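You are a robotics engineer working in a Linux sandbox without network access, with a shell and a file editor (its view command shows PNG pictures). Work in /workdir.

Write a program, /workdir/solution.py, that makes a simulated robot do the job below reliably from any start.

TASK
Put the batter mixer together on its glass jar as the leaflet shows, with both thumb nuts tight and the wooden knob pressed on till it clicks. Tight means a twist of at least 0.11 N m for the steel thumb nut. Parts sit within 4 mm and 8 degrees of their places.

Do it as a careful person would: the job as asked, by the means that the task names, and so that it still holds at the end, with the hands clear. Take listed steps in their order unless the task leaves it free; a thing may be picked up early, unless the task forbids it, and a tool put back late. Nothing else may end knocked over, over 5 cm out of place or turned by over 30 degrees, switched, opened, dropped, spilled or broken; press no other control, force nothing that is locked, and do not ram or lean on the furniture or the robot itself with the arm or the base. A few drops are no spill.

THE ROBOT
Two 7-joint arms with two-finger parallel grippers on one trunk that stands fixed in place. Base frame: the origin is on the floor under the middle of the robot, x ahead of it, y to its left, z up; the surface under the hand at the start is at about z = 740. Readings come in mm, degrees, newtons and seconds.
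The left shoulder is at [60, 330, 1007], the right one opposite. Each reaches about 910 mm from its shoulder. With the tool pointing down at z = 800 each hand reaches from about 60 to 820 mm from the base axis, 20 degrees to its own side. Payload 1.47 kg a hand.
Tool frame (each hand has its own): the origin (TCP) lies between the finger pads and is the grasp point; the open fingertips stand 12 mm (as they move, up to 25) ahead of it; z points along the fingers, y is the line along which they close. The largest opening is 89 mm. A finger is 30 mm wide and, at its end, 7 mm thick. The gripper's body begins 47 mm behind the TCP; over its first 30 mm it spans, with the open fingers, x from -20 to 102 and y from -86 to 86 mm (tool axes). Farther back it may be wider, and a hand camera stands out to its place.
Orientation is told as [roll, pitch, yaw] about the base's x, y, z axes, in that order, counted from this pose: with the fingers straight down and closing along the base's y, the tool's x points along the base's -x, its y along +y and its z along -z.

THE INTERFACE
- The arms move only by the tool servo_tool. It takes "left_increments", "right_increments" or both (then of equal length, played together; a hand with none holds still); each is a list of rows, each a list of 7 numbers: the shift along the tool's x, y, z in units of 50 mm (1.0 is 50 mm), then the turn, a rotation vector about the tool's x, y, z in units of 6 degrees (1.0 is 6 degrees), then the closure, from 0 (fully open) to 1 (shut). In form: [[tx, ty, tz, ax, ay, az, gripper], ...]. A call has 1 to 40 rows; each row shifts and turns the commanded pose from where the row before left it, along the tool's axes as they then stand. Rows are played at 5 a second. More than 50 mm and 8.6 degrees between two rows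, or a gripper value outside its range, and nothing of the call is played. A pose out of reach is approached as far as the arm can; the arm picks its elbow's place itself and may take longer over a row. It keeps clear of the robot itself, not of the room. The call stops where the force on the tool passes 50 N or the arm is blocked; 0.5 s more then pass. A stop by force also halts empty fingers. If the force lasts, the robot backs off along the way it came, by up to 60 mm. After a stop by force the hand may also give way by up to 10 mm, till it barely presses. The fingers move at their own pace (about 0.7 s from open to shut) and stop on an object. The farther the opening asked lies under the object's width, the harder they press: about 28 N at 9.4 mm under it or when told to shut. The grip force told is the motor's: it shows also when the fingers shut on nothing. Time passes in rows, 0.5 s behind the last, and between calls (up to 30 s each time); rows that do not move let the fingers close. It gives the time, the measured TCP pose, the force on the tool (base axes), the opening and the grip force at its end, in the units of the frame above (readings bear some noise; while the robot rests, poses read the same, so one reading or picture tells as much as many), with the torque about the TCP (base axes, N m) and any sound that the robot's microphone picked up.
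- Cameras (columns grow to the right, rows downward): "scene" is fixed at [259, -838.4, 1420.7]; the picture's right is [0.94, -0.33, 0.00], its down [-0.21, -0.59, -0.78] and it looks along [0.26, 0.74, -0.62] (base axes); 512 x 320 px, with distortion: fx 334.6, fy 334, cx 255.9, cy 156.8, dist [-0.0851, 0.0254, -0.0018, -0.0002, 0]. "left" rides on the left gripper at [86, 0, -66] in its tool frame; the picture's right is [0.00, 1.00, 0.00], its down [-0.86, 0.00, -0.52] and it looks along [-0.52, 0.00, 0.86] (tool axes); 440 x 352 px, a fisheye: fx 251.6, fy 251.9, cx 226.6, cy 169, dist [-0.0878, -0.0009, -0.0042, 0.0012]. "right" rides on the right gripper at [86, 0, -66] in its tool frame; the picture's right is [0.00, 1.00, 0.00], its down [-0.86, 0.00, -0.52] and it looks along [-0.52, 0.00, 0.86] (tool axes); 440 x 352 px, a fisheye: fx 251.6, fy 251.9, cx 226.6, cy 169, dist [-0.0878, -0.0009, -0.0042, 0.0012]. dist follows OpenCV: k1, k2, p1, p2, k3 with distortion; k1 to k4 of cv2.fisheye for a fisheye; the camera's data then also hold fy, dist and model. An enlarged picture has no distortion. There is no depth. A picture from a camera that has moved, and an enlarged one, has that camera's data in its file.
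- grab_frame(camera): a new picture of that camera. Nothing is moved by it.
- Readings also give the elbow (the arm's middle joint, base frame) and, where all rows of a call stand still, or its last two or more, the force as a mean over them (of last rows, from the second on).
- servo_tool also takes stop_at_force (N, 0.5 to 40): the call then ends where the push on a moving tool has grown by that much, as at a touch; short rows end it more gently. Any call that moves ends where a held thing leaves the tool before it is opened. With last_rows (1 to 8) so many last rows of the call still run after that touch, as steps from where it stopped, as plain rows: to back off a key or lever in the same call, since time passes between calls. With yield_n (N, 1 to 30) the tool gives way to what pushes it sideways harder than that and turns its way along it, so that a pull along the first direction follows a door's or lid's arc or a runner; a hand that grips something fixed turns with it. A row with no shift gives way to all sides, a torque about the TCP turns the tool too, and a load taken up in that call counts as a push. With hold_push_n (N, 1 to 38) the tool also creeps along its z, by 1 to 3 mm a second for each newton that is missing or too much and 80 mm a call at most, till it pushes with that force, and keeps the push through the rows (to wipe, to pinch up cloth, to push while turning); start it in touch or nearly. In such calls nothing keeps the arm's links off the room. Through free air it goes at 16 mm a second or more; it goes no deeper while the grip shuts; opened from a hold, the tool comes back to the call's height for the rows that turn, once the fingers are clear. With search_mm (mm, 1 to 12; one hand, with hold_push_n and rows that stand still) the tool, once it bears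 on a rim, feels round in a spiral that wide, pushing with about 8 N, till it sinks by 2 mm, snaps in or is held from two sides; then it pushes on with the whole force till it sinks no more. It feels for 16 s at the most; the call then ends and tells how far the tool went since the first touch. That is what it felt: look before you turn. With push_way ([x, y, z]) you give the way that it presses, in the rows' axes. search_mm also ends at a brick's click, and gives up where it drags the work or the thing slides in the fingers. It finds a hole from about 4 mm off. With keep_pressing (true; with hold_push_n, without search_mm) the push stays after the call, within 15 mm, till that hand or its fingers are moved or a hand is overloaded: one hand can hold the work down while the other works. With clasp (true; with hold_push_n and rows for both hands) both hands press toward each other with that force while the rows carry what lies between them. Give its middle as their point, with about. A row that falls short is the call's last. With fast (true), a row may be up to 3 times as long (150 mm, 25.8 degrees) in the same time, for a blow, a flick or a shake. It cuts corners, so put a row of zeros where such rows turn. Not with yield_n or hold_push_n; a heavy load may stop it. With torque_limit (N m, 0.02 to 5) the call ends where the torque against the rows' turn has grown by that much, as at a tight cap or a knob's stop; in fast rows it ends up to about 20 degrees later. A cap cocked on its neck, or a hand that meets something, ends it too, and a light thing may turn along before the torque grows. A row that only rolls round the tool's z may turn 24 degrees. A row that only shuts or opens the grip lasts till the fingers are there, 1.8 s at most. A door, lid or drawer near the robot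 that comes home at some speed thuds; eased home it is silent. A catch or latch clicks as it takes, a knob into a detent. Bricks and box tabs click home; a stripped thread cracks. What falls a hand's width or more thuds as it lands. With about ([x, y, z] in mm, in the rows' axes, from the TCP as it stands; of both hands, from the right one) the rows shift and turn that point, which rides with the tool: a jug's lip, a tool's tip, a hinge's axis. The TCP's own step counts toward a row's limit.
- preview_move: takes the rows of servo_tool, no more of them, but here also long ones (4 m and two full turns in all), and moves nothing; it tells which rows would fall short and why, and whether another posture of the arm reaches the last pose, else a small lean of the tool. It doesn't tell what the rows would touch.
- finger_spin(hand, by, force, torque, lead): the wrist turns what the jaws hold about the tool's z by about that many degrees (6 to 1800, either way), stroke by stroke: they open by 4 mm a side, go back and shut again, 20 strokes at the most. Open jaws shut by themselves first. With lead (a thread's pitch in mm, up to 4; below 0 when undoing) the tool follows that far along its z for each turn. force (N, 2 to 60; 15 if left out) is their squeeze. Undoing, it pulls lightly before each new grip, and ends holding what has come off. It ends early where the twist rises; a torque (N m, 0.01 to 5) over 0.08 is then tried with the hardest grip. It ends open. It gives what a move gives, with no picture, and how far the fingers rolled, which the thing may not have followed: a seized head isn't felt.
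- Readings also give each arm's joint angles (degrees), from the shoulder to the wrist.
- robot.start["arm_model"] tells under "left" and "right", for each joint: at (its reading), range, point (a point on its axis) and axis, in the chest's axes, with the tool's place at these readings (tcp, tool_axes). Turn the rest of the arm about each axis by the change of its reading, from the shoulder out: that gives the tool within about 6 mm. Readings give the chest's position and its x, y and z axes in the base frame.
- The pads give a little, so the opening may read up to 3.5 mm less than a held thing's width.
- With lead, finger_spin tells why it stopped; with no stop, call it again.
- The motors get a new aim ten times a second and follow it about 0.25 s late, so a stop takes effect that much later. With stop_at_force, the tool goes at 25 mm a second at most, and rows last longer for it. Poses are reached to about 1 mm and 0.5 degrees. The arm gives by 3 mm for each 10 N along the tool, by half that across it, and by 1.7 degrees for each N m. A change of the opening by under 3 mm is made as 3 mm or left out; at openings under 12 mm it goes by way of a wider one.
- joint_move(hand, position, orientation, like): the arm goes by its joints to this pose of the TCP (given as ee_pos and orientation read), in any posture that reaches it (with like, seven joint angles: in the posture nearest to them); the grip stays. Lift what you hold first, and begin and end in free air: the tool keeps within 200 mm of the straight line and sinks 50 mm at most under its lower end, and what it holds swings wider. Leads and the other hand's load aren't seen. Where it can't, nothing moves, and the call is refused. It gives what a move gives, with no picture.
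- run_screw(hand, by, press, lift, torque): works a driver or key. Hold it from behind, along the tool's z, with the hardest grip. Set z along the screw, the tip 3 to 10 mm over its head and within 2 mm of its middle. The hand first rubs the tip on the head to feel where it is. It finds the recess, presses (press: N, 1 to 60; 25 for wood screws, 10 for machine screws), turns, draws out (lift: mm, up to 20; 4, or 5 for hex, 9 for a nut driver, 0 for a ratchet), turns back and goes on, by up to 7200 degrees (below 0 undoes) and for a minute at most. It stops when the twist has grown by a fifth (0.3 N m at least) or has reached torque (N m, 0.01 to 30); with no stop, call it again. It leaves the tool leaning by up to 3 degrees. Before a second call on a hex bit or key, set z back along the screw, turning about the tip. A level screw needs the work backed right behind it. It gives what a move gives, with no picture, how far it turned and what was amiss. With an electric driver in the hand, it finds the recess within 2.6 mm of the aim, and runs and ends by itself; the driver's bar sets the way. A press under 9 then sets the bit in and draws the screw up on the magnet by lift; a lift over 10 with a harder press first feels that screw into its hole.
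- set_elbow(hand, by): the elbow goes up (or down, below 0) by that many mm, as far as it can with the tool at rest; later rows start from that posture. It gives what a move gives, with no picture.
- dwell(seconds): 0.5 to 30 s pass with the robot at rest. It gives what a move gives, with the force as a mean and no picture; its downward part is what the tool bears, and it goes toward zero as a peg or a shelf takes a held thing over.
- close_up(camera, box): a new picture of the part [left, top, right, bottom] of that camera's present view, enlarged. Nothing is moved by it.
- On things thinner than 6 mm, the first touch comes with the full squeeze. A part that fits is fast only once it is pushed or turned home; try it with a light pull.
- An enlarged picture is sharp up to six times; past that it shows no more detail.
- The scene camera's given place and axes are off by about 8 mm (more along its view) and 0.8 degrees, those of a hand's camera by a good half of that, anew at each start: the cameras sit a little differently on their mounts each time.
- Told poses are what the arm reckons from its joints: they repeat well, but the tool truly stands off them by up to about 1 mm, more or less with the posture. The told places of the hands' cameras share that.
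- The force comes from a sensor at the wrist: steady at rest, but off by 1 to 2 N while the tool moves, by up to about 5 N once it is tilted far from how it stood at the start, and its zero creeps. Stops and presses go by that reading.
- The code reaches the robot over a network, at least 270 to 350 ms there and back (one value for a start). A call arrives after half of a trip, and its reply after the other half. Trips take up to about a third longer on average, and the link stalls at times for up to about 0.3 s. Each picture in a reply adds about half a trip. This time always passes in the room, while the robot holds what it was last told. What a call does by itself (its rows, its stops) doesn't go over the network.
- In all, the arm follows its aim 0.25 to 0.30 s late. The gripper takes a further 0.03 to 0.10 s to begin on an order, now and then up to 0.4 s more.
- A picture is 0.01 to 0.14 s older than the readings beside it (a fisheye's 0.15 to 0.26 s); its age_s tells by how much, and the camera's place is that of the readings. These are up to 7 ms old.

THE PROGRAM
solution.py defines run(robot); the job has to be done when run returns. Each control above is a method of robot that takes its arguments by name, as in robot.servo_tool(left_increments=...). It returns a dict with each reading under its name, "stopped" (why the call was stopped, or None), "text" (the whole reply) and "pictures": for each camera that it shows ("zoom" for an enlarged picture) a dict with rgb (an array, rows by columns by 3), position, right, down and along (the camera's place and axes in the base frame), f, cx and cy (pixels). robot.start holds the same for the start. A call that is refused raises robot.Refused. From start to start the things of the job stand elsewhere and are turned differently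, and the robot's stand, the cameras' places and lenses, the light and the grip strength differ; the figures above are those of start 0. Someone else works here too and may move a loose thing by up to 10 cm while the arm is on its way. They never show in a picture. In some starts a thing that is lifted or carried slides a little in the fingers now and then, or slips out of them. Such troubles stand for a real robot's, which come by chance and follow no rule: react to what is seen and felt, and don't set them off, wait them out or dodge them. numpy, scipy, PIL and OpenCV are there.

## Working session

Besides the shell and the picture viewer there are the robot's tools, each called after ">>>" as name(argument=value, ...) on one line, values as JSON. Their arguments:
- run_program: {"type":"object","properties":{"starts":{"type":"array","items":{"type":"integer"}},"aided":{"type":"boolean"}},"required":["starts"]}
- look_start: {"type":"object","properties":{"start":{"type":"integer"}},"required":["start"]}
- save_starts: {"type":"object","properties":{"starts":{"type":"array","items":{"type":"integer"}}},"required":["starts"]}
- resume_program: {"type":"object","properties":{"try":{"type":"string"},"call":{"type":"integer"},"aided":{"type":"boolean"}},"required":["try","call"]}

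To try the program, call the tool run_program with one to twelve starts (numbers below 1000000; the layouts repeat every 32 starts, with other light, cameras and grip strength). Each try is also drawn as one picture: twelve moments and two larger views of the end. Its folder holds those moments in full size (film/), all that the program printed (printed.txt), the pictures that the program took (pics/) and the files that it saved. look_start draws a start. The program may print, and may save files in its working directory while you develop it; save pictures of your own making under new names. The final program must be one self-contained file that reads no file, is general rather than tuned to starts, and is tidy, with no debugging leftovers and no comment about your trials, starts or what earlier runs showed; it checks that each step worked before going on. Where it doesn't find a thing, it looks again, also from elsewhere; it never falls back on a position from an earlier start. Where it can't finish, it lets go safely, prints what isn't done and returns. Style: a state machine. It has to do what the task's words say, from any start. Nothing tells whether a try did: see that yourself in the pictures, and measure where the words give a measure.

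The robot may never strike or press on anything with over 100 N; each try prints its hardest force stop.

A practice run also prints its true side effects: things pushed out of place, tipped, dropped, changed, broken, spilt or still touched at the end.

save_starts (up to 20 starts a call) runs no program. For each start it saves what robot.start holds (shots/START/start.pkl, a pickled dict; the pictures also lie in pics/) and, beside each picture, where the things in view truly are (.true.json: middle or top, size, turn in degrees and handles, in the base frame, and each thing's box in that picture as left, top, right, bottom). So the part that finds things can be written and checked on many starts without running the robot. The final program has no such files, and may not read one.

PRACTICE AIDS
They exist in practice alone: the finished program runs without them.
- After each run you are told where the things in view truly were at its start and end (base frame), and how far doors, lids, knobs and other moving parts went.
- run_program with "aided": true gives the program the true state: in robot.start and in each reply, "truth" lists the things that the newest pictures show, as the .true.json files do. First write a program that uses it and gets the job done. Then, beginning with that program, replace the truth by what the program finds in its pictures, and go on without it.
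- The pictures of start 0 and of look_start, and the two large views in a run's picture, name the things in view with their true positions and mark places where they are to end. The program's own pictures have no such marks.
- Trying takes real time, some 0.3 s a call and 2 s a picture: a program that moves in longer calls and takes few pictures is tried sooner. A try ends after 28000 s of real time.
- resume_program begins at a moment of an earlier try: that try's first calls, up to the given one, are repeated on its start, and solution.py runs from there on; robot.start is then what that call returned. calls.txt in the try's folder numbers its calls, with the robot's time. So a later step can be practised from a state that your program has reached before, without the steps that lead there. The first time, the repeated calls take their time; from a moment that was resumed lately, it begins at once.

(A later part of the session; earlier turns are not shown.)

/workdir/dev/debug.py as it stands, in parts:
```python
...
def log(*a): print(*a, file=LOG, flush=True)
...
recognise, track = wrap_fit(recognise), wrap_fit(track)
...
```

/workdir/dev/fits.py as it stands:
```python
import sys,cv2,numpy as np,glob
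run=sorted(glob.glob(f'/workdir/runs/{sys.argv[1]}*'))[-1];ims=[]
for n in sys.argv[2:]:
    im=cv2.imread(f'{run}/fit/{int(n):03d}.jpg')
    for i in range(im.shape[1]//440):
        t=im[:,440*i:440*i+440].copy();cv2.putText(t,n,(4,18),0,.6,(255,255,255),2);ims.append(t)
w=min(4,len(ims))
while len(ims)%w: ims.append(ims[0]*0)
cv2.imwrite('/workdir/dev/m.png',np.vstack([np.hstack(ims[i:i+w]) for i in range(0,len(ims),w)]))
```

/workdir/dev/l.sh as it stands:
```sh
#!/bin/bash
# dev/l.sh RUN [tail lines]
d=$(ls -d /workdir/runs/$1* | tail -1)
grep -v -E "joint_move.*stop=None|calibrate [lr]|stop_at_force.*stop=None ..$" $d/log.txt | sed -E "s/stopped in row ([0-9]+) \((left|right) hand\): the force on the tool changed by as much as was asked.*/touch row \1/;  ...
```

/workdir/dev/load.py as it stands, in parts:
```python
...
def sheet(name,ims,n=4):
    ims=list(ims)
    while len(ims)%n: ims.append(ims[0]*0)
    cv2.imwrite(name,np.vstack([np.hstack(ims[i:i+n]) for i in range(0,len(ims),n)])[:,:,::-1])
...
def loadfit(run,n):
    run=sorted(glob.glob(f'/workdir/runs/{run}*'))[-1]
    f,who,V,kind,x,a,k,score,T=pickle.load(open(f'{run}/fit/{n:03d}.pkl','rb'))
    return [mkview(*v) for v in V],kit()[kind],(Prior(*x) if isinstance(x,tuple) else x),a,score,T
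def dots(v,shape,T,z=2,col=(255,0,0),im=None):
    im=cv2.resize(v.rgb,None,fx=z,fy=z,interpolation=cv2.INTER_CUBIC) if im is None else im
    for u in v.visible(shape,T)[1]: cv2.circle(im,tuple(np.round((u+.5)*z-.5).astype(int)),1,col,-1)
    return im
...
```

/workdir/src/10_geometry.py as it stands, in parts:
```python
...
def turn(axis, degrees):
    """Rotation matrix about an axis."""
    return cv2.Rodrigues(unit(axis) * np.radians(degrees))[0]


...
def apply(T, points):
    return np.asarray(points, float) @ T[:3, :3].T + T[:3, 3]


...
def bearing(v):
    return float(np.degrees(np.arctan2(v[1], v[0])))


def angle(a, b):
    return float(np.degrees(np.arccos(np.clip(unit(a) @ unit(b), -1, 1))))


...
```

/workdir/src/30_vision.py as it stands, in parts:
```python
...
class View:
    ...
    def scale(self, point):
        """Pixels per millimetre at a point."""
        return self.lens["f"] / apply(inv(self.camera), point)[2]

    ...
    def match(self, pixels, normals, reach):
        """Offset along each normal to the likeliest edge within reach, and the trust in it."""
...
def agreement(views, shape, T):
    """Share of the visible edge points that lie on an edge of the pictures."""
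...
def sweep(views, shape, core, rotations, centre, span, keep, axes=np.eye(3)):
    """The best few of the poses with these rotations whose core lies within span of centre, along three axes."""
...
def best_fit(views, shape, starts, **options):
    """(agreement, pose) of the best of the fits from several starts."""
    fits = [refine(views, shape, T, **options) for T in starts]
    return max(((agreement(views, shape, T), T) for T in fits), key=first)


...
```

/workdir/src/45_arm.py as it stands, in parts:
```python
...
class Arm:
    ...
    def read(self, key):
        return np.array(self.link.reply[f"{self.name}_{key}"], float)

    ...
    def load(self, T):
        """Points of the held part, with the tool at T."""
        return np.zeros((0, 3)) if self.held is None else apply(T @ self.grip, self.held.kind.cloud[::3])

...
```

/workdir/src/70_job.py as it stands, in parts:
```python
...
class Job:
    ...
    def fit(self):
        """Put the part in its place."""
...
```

```bash
cd /workdir && ls runs/029_start0 runs/029_start0/state runs/029_start0/film; dev/l.sh 029 90 230
```

```text
runs/029_start0:
calls.txt
film
film.png
fit
log.txt
pics
printed.txt
solution.py
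state

runs/029_start0/film:
00_923s.png
01_974s.png
02_1047s.png
03_1102s.png
04_1164s.png
05_1226s.png
06_1365s.png
07_1478s.png
08_1591s.png
09_1675s.png
10_1764s.png
11_1772s.png

runs/029_start0/state:
452_tighten.pkl
489_check.pkl
497_choose.pkl
497_find.pkl
503_pick.pkl
503_plan.pkl
513_fit.pkl
529_check.pkl
536_tighten.pkl
559_check.pkl
559_choose.pkl
567_tighten.pkl
589_check.pkl
589_choose.pkl
597_tighten.pkl
620_check.pkl
628_choose.pkl
628_find.pkl
635_pick.pkl
635_plan.pkl
646_fit.pkl
660_check.pkl
667_choose.pkl
667_find.pkl
673_pick.pkl
673_plan.pkl
683_fit.pkl
697_check.pkl
 fit93 locate l thumb nut a=0.69 core [575.33 -28.48 896.78] tilt 0.4 yaw 21.4 d [-0.24 0.45 -0.69] r [0.37 0.25 -0.81]
== #497 t=1184 real=799 thumb nut 2: choose
== #497 t=1184 real=799 thumb nut 2: find
 #500 off right [-1.04 1. -1.52] 0.4 at [534.84 -496.7 837.12]
 fit94 identify r thumb nut a=0.67 core [548.42 -495.19 759.95] tilt 0.3 yaw 4.3
== #503 t=1201 real=813 thumb nut 2: plan
 plan right cost 3.8 gcost 1.3 tilt 0 side -71 pitch 0 g [0. 0. 26.82] room 30.0 open 11 3.7s
== #503 t=1201 real=818 thumb nut 2: pick
 fit95 take r thumb nut a=0.79 core [548.53 -495.29 759.96] tilt 0.2 yaw 4.6 d [0.11 -0.1 0.01] r [-0.15 0.16 0.24]
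 fit96 held r thumb nut a=0.71 core [548.09 -496.11 804.46] d [-0.13 -0.08 -0.08] r [-0.03 -0.11 -0.21]
== #513 t=1228 real=844 thumb nut 2: fit
 #514 off right [0.83 -1.46 4.1 ] 0.6 at [559.97 -69.94 1058.4 ]
 fit97 inspect r plate a=0.69 core [567.67 -79.2 867.7 ] tilt 0.4 yaw -89.8 d [0.49 1.02 -0.08] r [0.15 0.28 0.24]
 fit98 held r thumb nut a=0.73 core [577.25 -129.76 920.77] d [-0. -0.01 -0.02] r [-0.02 -0.12 0.05]
 #525 right {saf: 5} pos [576.5 -129.1 928. ] F [0. -1.1 -0.1] M [0.16 0.08 0. ] gap 26.1 stop=touch row 9
 #527 right {saf: 5} pos [576.9 -129.3 922.5] F [-0.1 -1.6 0.5] M [0.24 0.01 0.01] gap 26.1 stop=touch row 10
== #529 t=1262 real=895 thumb nut 2: check
 fit99 inspect r plate a=0.80 core [568.04 -79.39 867.86] tilt 0.1 yaw -89.9 d [0.2 0.37 0.16] r [-0.13 -0.35 -0.12]
 fit100 locate r thumb nut a=0.78 core [577.32 -129.27 903.01] tilt 0.3 yaw 60.4 d [0.19 -0.02 -0.41] r [-0.25 -0.03 0.55]
== #536 t=1270 real=902 thumb nut 2: tighten
 #546 off left [-0.28 -0.59 3.97] 0.3 at [577.18 -16.91 916.03]
 #547 off left [-0.28 -0.59 5.05] 0.5 at [577.18 -16.91 914.95]
 #548 off left [-0.18 -0.59 5.71] 0.6 at [577.18 -16.91 914.19]
 #556 finger_spin right {'hand': 'right', 'by': 780, 'lead': 1.0, 'torque': 0.2} pos [577.5 -130.9 923.6] F [0.3 -1.2 0.4] M [0.18 0.04 0. ] gap 40.8 stop=None ['fingers rolled: 780.0']
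 fit101 screw_down r thumb nut a=0.19 core [577.26 -130. 902.39] tilt 0.5 yaw 61.3 d [-0.67 -0.3 -0.94] r [0.3 -0.49 0.95]
!! ['tighten', 'screw_down'] the thumb nut does not show between the fingers
 last reply: time_s: 1372.8 | left_ee_pos: [576.2, 51.4, 942.0] | left_orientation: [-0.6, 83.6, 89.6] | left_force: [2.1, 0.2, 0.7] | left_finger_gap: 0.0 | left_gripper_force: 20.5 | left_joint angles: [-15.2, 30.9, 23.6, 111.1,
== #559 t=1373 real=1219 thumb nut 2: choose
== #559 t=1373 real=1219 thumb nut 2: check
 #560 off left [-0.9 -1.59 1.8 ] 0.2 at [330. 478.39 1100. ]
 fit102 inspect r plate a=0.71 core [568.37 -80.56 868.01] tilt 0.2 yaw -89.6 d [1.17 0.33 0.15] r [0.08 -0.26 0.3 ]
 fit103 locate r thumb nut a=0.74 core [577.64 -130.42 900.93] tilt 0.3 yaw 62.0 d [-0.08 0.09 -1.85] r [-0.28 0.18 0.33]
== #567 t=1386 real=1236 thumb nut 2: tighten
 #570 off left [-1.35 -0.14 -2.17] 0.4 at [555.25 48.84 941.57]
 #576 off left [-0.38 0.78 4. ] 0.5 at [574.48 -18.98 915.9 ]
 #577 off left [-0.18 0.78 5.14] 0.7 at [574.48 -18.98 914.76]
 #578 off left [-0.08 0.68 5.82] 0.8 at [574.48 -18.98 913.98]
 #586 finger_spin right {'hand': 'right', 'by': 780, 'lead': 1.0, 'torque': 0.2} pos [578.3 -131.1 921.2] F [0.8 -1.3 0.2] M [0.18 0.11 0. ] gap 40.8 stop=None ['fingers rolled: 780.0']
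 fit104 screw_down r thumb nut a=0.24 core [577.66 -131.31 900.09] tilt 0.1 yaw 62.8 d [-0.77 -0.44 -0.84] r [0.32 -0.09 0.87]
!! ['tighten', 'screw_down'] the thumb nut does not show between the fingers
 last reply: time_s: 1486.2 | left_ee_pos: [555.2, 49.6, 941.6] | left_orientation: [1.0, 84.0, 106.2] | left_force: [1.5, 0.0, 1.2] | left_finger_gap: 0.0 | left_gripper_force: 21.1 | left_joint angles: [-11.5, 19.2, 21.8, 127.3,
== #589 t=1486 real=1605 thumb nut 2: choose
== #589 t=1486 real=1605 thumb nut 2: check
 fit105 inspect r plate a=0.74 core [568.93 -81.35 868.07] tilt 0.1 yaw -89.6 d [0.79 0.55 0.06] r [-0.04 0.23 -0.07]
 fit106 locate r thumb nut a=0.82 core [577.76 -131.15 898.98] tilt 0.5 yaw 63.5 d [-0.08 0.53 -0.98] r [-0.52 0.15 0.68]
== #597 t=1499 real=1618 thumb nut 2: tighten
 #607 off left [0.81 0.25 3.24] 0.5 at [576.89 -19.35 914.46]
 #608 off left [0.81 0.25 4.48] 0.5 at [576.89 -19.35 913.22]
 #609 off left [0.91 0.25 5.38] 0.6 at [576.89 -19.35 912.32]
 #617 finger_spin right {'hand': 'right', 'by': 780, 'lead': 1.0, 'torque': 0.2} pos [577.1 -132. 917.7] F [0.6 -0.8 -0.1] M [0.1 0.08 0. ] gap 40.5 stop=the twist at the wrist rose to the torque asked for ['fingers rolled: 604.0'
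 fit107 screw_down r thumb nut a=0.84 core [578.22 -132.22 897.05] tilt 0.1 yaw 73.6 d [-0.75 -0.88 -0.41] r [0.59 -0.32 10.1 ]
== #620 t=1599 real=1861 thumb nut 2: check
 #621 off left [-1.9 -0.49 0.5 ] 0.3 at [330. 478.39 1100. ]
 fit108 inspect r plate a=0.64 core [568.62 -82.17 868.19] tilt 0.3 yaw -89.6 d [0.82 -0.31 0.12] r [0.15 0.25 0.02]
 fit109 locate r thumb nut a=0.45 core [577.88 -131.88 897.38] tilt 0.4 yaw 76.1 d [0.38 0.13 -0.19] r [-0.3 -0.23 2.53]
== #628 t=1612 real=1877 crank: choose
== #628 t=1612 real=1877 crank: find
 fit110 identify l crank a=0.68 core [396.27 1.87 761.02] tilt 0.1 yaw -178.0
== #635 t=1629 real=1894 crank: plan
 plan right cost 3.1 gcost 2.9 tilt 0 side 2 pitch 0 g [-2. -0. 27.] room 23.2 open 11 0.9s
== #635 t=1629 real=1894 crank: pick
 fit111 take r crank a=0.79 core [397.2 2. 761.18] tilt 0.2 yaw -178.1 d [0.93 0.13 0.16] r [0.25 -0.1 -0.05]
 fit112 held r crank a=0.69 core [397.47 1.62 805.82] d [-0.11 -0.05 0.07] r [0.02 -0.11 -0.01]
== #646 t=1659 real=1917 crank: fit
 fit113 inspect r plate a=0.77 core [568.58 -82.2 867.82] tilt 0.2 yaw -89.6 d [0.04 -0.05 -0.37] r [-0.22 -0.18 -0.01]
 fit114 locate r red gear a=0.72 core [577.25 -81.81 876.77] tilt 0.1 yaw -179.5 d [0.37 -0.39 -0.46] r [-0.08 0.01 0.44]
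 fit115 held r crank a=0.66 core [554.91 -82.7 941.86] d [0.02 -0.01 0.05] r [-0. 0.05 0.11]
 #658 off right [-1.45 0.6 1.55] 0.5 at [557.45 -82.4 931.65]
== #660 t=1685 real=1949 crank: check
 fit116 inspect r plate a=0.73 core [568.99 -82.23 868.23] tilt 0.3 yaw -89.2 d [0.03 0.41 0.41] r [0.07 0.16 0.47]
 fit117 locate r crank a=0.73 core [554.42 -81.69 915. ] tilt 2.3 yaw -179.6 d [0.15 -0.65 -0.73] r [-0.13 2.33 -0.65]
== #667 t=1692 real=1957 knob: choose
== #667 t=1692 real=1957 knob: find
 fit118 identify r knob a=0.76 core [487.18 -347.19 764.2 ] tilt 79.8 yaw -129.5
 fit119 identify r stand a=0.19 core [482.03 -350.3 763.4 ] tilt 6.5 yaw 1.9
== #673 t=1707 real=1968 knob: plan
 plan right cost 6.9 gcost 1.7 tilt 35 side 36 pitch 45 g [16.88 0. 34.39] room 30.0 open 11 5.5s
== #673 t=1707 real=1975 knob: pick
 fit120 take r knob a=0.79 core [487.38 -347.02 763.89] tilt 79.8 yaw 36.5 d [0.2 0.18 -0.31] r [-0.02 -0.02 0.05]
 #682 off right [-1.62 -0.86 -0.02] 0.3 at [478.72 -353.44 828.42]
 fit121 held r knob a=0.56 core [486.53 -347.18 808.85] d [-0.17 -0.1 0.01] r [0.02 0.31 -0.33]
== #683 t=1734 real=1997 knob: fit
 fit122 inspect r plate a=0.74 core [568.7 -82.02 868.2 ] tilt 0.4 yaw -88.6 d [-0.22 -0.28 -0.02] r [0.14 0.15 0.5 ]
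 fit123 locate r crank a=0.46 core [554.46 -81.75 915.92] tilt 0.9 yaw -179.5 d [-0.32 -0.62 -0.04] r [-0.63 0.58 -0.29]
 fit124 held r knob a=0.67 core [530.39 -82.42 967.1 ] d [0.03 -0.01 -0.02] r [0. -0.04 -0.06]
== #697 t=1762 real=2041 knob: check
 fit125 inspect r plate a=0.67 core [569.45 -81.89 867.9 ] tilt 0.6 yaw -88.5 d [-0.11 0.75 -0.29] r [-0.37 -0.96 0.06]
 fit126 locate r knob a=0.11 core [532.06 -81.72 940.7 ] tilt 0.4 yaw -60.1 d [0.41 -1.03 -0.74] r [0.31 -0.18 -1.03]
!! ['check'] the knob does not sit right
 last reply: 5.19 times; it has an f, cx and cy of its own
```

View /workdir/runs/029_start0/film.png

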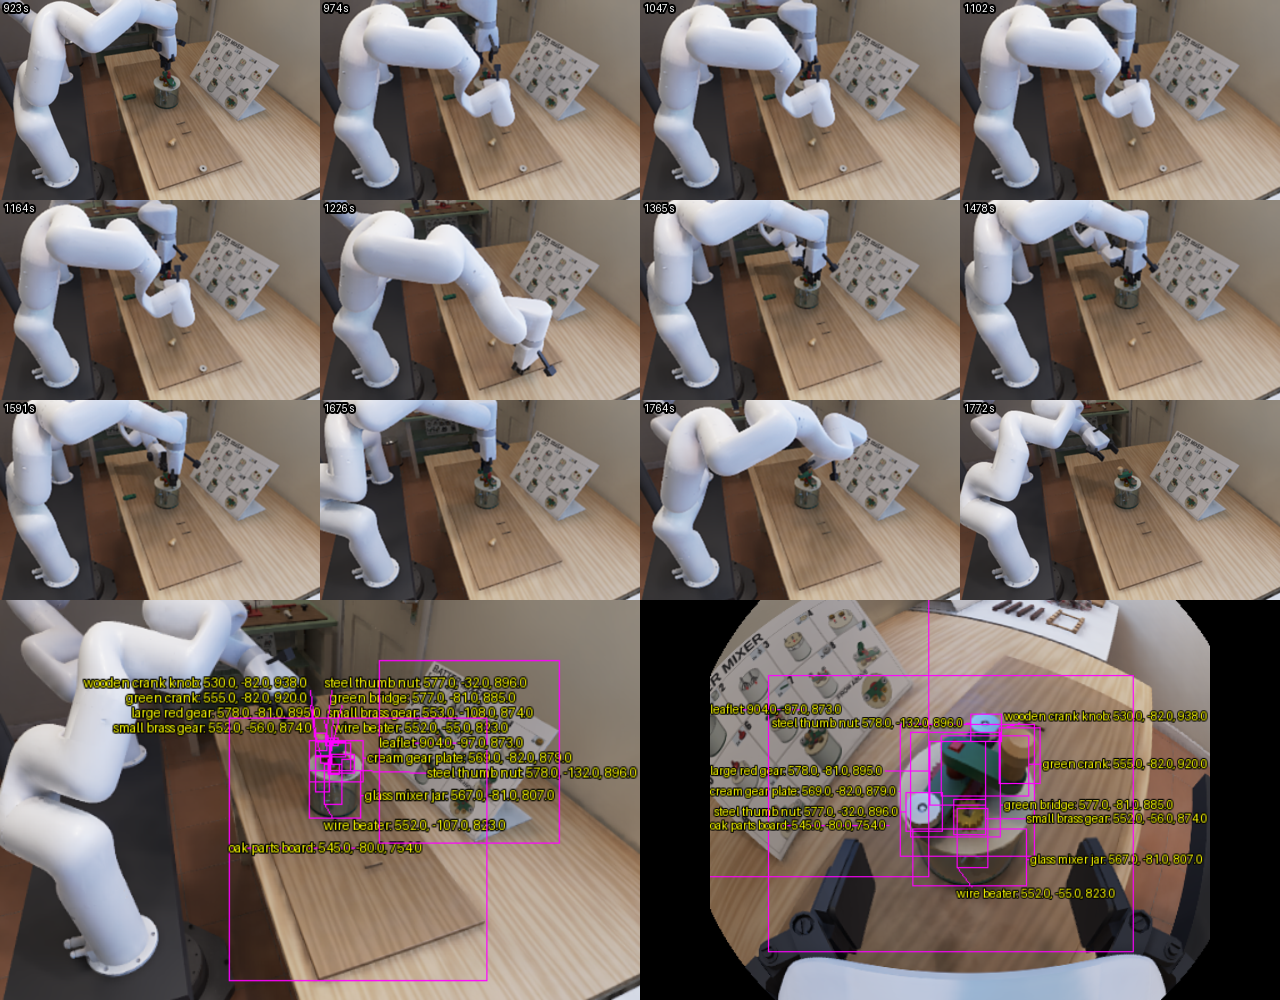

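```bash
cd /workdir && python3 dev/fits.py 029 101 104 107 109 117 123 126
```

```text
(no output)
```

View /workdir/dev/m.png

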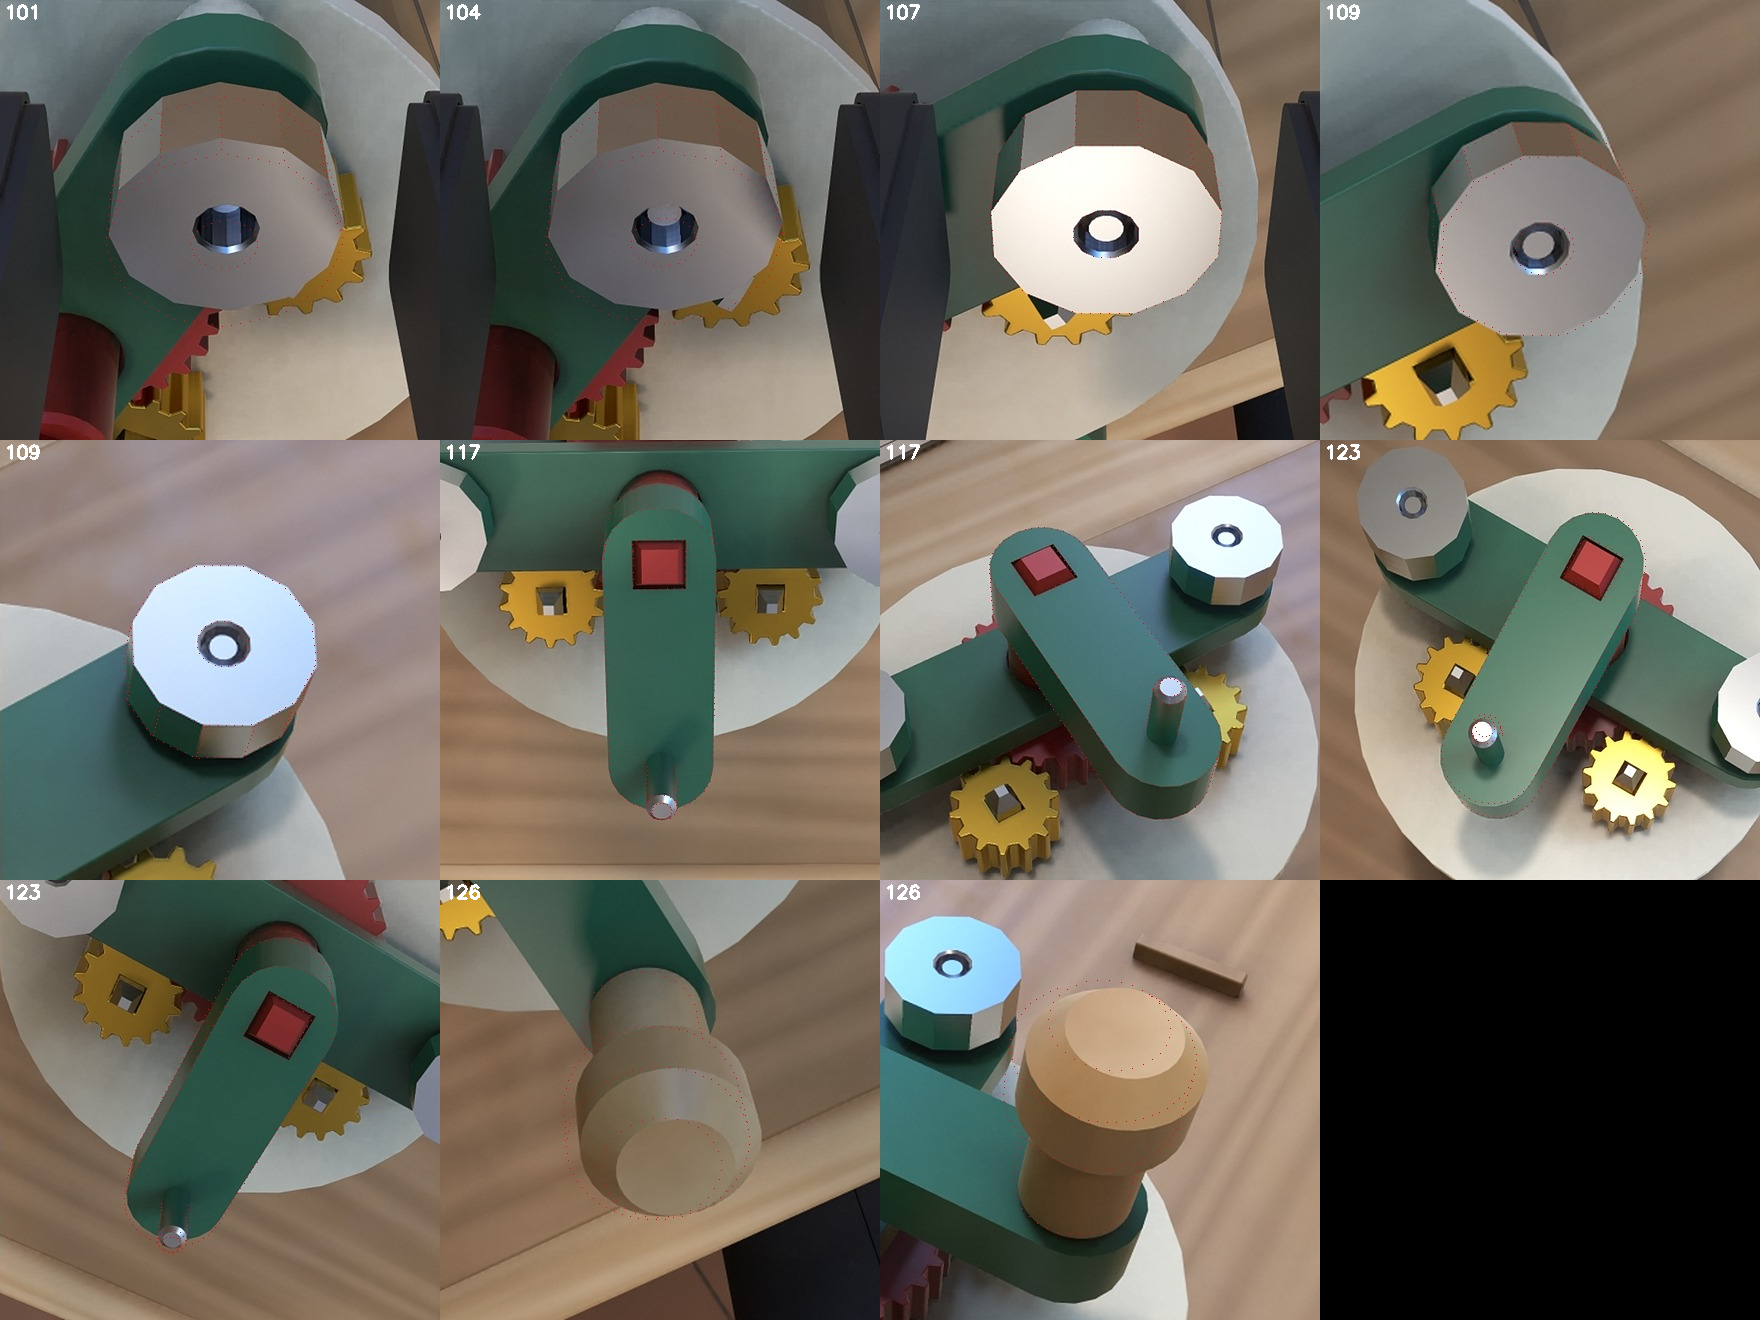

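```bash
cd /workdir && cat > /tmp/a.py <<'EOF'
exec(open('/workdir/dev/load.py').read())
def seek(views, kind, prior, span, turns):
    rotations = [prior.T[:3,:3] @ R for R in turns]
    starts = sweep(views, kind.shape, kind.core, rotations, apply(prior.T, kind.core), span, 4)
    return best_fit(views, kind.shape, [prior.T, *starts], reaches=np.geomspace(1.5, 0.35, 8), prior=prior)
import re
for run in ['023','024','026','027','028','029']:
    d=sorted(glob.glob(f'/workdir/runs/{run}*'))[-1]
    for l in open(d+'/log.txt'):
        m=re.match(r'\s*fit(\d+) (locate|screw_down|inspect) (\w) ([a-z ]+) a=',l)
        if not m or m[4] in('beater','jar'): continue
        try: V,k,p,a,sc,T=loadfit(run,int(m[1]))
        except Exception as e: print(run,m[1],e); continue
        if not isinstance(p,Prior): continue
        t=time.time()
        turns=[turn(Z,s) for s in (0,-4,4,-8,8)] if m[2]!='screw_down' else [turn(Z,s) for s in range(0,30,5)]
        s2,T2=seek(V,k,p,(3,3,4),turns)
        print(run,m[1],m[2],k.name,'%.2f -> %.2f'%(sc,s2),apply(T2,k.core)-apply(T,k.core),'tilt %.1f %.1f'%(angle(T[:3,2],Z),angle(T2[:3,2],Z)),'%.1fs'%(time.time()-t))
EOF
python3 /tmp/a.py
```

```text
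023 48 inspect plate 0.71 -> 0.71 [-0.  0. -0.] tilt 0.1 0.1 0.5s
023 53 inspect plate 0.69 -> 0.69 [ 0.  0. -0.] tilt 0.2 0.2 0.5s
023 56 inspect plate 0.72 -> 0.72 [-0.  0.  0.] tilt 0.1 0.1 0.5s
023 57 locate brass gear 0.66 -> 0.66 [0.01 0.01 0.  ] tilt 0.2 0.2 0.4s
024 62 inspect plate 0.59 -> 0.59 [ 0.02 -0.02 -0.01] tilt 0.1 0.1 0.5s
024 65 inspect plate 0.70 -> 0.70 [-0.  0. -0.] tilt 0.1 0.1 0.5s
024 66 locate brass gear 0.76 -> 0.76 [ 0.02 -0.02 -0.05] tilt 0.3 0.2 0.4s
024 71 inspect plate 0.63 -> 0.63 [-0.01  0.01  0.01] tilt 0.1 0.1 0.6s
024 73 inspect plate 0.74 -> 0.74 [-0.  0.  0.] tilt 0.1 0.2 0.6s
024 74 locate red gear 0.66 -> 0.66 [ 0.   -0.01  0.  ] tilt 0.0 0.0 0.5s
024 78 inspect plate 0.73 -> 0.73 [-0.  0. -0.] tilt 0.2 0.2 0.6s
024 80 inspect plate 0.75 -> 0.75 [-0.  0.  0.] tilt 0.2 0.2 0.6s
024 81 locate bridge 0.72 -> 0.72 [-0.    0.01  0.  ] tilt 0.7 0.7 0.5s
024 85 inspect plate 0.75 -> 0.75 [ 0.  0. -0.] tilt 0.0 0.1 0.7s
026 87 inspect plate 0.79 -> 0.79 [-0.  0.  0.] tilt 0.2 0.2 0.6s
026 88 locate thumb nut 0.63 -> 0.63 [ 0.   -0.01  0.  ] tilt 0.3 0.3 0.4s
026 94 inspect plate 0.13 -> 0.69 [-2.81 -2.    1.68] tilt 0.2 0.1 0.6s
026 96 locate thumb nut 0.78 -> 0.78 [-0.  0.  0.] tilt 0.3 0.3 0.4s
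026 100 inspect plate 0.80 -> 0.80 [-0.  0. -0.] tilt 0.1 0.1 0.6s
026 102 inspect plate 0.81 -> 0.81 [ 0.  0. -0.] tilt 0.3 0.3 0.6s
026 103 locate thumb nut 0.58 -> 0.59 [0.   0.02 0.01] tilt 0.6 0.6 0.4s
026 109 inspect plate 0.77 -> 0.77 [-0.01 -0.    0.  ] tilt 0.3 0.3 0.7s
026 110 locate thumb nut 0.66 -> 0.66 [-0.04 -0.01  0.03] tilt 0.4 0.5 0.4s
026 114 inspect plate 0.78 -> 0.78 [ 0.  0. -0.] tilt 0.4 0.4 0.7s
026 115 locate red gear 0.69 -> 0.68 [ 0.   -0.   -0.01] tilt 0.1 0.1 0.6s
026 117 inspect plate 0.71 -> 0.71 [-0.01  0.04  0.02] tilt 0.3 0.2 0.7s
026 118 locate crank 0.61 -> 0.61 [ 0.    0.09 -0.04] tilt 2.1 2.5 0.5s
026 125 inspect plate 0.73 -> 0.74 [-0.01 -0.01 -0.  ] tilt 0.3 0.3 0.7s
026 126 locate crank 0.76 -> 0.76 [-0.   -0.   -0.01] tilt 2.2 2.2 0.6s
026 128 inspect plate 0.78 -> 0.78 [-0.   -0.01 -0.01] tilt 0.3 0.4 0.7s
026 129 locate knob 0.71 -> 0.72 [-0. -0. -0.] tilt 2.7 2.7 0.5s
026 130 inspect plate 0.77 -> 0.78 [ 0.01  0.   -0.  ] tilt 0.3 0.3 0.7s
026 131 locate knob 0.76 -> 0.76 [ 0.  0. -0.] tilt 2.6 2.6 0.4s
026 132 inspect plate 0.79 -> 0.80 [ 0. -0.  0.] tilt 0.1 0.1 0.7s
026 133 locate knob 0.79 -> 0.79 [ 0. -0. -0.] tilt 2.5 2.5 0.5s
029 89 screw_down thumb nut 0.77 -> 0.77 [ 0.01  0.01 -0.01] tilt 0.1 0.1 0.2s
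029 90 screw_down thumb nut 0.80 -> 0.80 [ 0.  0. -0.] tilt 0.3 0.3 0.2s
029 91 screw_down thumb nut 0.79 -> 0.79 [ 0. -0.  0.] tilt 0.1 0.1 0.2s
029 92 inspect plate 0.74 -> 0.73 [-0.01  0.03  0.01] tilt 0.2 0.2 0.6s
029 93 locate thumb nut 0.69 -> 0.69 [-0.  0. -0.] tilt 0.4 0.5 0.4s
029 97 inspect plate 0.69 -> 0.69 [-0.06  0.    0.01] tilt 0.4 0.5 0.6s
029 99 inspect plate 0.80 -> 0.80 [ 0.    0.01 -0.  ] tilt 0.1 0.1 0.7s
029 100 locate thumb nut 0.78 -> 0.78 [ 0. -0.  0.] tilt 0.3 0.3 0.4s
029 101 screw_down thumb nut 0.19 -> 0.81 [ 0.33 -1.09 -1.38] tilt 0.5 0.0 0.2s
029 102 inspect plate 0.71 -> 0.71 [ 0.   -0.01  0.01] tilt 0.2 0.2 0.6s
029 103 locate thumb nut 0.74 -> 0.74 [ 0.  0. -0.] tilt 0.3 0.3 0.5s
029 104 screw_down thumb nut 0.24 -> 0.80 [ 0.19 -0.6  -1.47] tilt 0.1 0.1 0.2s
029 105 inspect plate 0.74 -> 0.74 [0.01 0.01 0.  ] tilt 0.1 0.1 0.6s
029 106 locate thumb nut 0.82 -> 0.82 [0. 0. 0.] tilt 0.5 0.5 0.4s
029 107 screw_down thumb nut 0.84 -> 0.84 [ 0.   -0.    0.01] tilt 0.1 0.1 0.2s
029 108 inspect plate 0.64 -> 0.65 [-0.   -0.03 -0.  ] tilt 0.3 0.4 0.6s
029 109 locate thumb nut 0.45 -> 0.45 [-0.02 -0.06 -0.  ] tilt 0.4 0.4 0.4s
029 113 inspect plate 0.77 -> 0.78 [0.01 0.01 0.  ] tilt 0.2 0.2 0.7s
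029 114 locate red gear 0.72 -> 0.72 [ 0.  0. -0.] tilt 0.1 0.1 0.6s
029 116 inspect plate 0.73 -> 0.73 [ 0.   -0.   -0.01] tilt 0.3 0.3 0.6s
029 117 locate crank 0.73 -> 0.73 [-0. -0.  0.] tilt 2.3 2.3 0.5s
029 122 inspect plate 0.74 -> 0.74 [-0.    0.    0.02] tilt 0.4 0.4 0.7s
029 123 locate crank 0.46 -> 0.46 [-0.11  0.03  0.14] tilt 0.9 0.6 0.5s
029 125 inspect plate 0.67 -> 0.67 [-0.1   0.03  0.01] tilt 0.6 0.5 0.7s
029 126 locate knob 0.11 -> 0.77 [-1.37 -1.09 -1.57] tilt 0.4 2.7 0.4s
```

```bash
cd /workdir && cat > /tmp/a.py <<'EOF'
exec(open('/workdir/dev/load.py').read())
V,k,p,a,sc,T=loadfit('029',123)
for v in V:
    s,S=track([v],k,p,2,[turn(Y,t) for t in (0,2.3)]); print('single',s,apply(S,k.core),angle(S[:3,2],Z),bearing(S[:3,0]))
for t in (0,1,2.3,3):
    s,S=track(V,k,p,2,[turn(Y,t)]); print(t,s,apply(S,k.core),angle(S[:3,2],Z),bearing(S[:3,0]), [agreement([v],k.shape,S) for v in V])
    s,S=track(V,k,p,1,[turn(Y,t)]); print(t,s,apply(S,k.core),angle(S[:3,2],Z),bearing(S[:3,0]), [agreement([v],k.shape,S) for v in V])
print([ (v.eye,v.scale(T[:3,3])) for v in V])
V,k,p,a,sc,T=loadfit('029',109)
for v in V:
    s,S=track([v],k,p,2); print('single',s,apply(S,k.core),angle(S[:3,2],Z),bearing(S[:3,0]))
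V,k,p,a,sc,T=loadfit('029',123)
sheet('dev/m.png',[cv2.resize(dots(v,k.shape,T,2),(800,800)) for v in V],2)
EOF
python3 /tmp/a.py
```

```text
single 0.8276766724285223 [553.9  -81.64 916.  ] 1.9233324411607926 -179.4931841091641
single 0.837757714266189 [554.8 -82.1 914.5] 2.688481726016692 -179.61352602421772
0 0.45651358864670727 [554.46 -81.75 915.92] 0.85492009905959 -179.4781687699981 [0.48512231709868914, 0.4126855038410562]
0 0.43357775917341346 [554.4  -81.86 915.42] 0.8001365352518928 -179.91118546136624 [0.33705221539834507, 0.5081623093211115]
1 0.47835414548659955 [554.22 -81.73 916.08] 1.0530241574873467 -179.37239326340293 [0.6109722962635596, 0.3377838363539426]
1 0.590927639188689 [553.87 -81.73 916.27] 1.8485036524298413 -179.52678861860403 [0.8091618627605709, 0.3726301605591724]
2.3 0.596024612341287 [553.86 -81.73 916.25] 1.931612384946048 -179.55652300135654 [0.815919905514249, 0.3776842347601274]
2.3 0.5947733577946751 [553.79 -81.74 916.31] 1.8618730961998715 -179.52512971555734 [0.818930496387621, 0.37016977153557185]
3 0.5954617395340783 [553.82 -81.73 916.27] 1.9093498619322924 -179.55153647905217 [0.8168610050997802, 0.3741489022330524]
3 0.5922005298443977 [553.78 -81.74 916.32] 1.8740619007687374 -179.51922737396362 [0.8149449887462122, 0.369799709345214]
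[(array([ 488.62, -128.42, 1110.81]), np.float64(4.185101406406309)), (array([ 644.3 ,  -39.18, 1110.25]), np.float64(4.555240485772058))]
single 0.8150054386377878 [ 578.44 -131.42  897.78] 0.1513643966880244 73.9145266256838
single 0.7825283242505648 [ 577.53 -131.75  898.05] 0.3905112624582614 73.8299418408406
```

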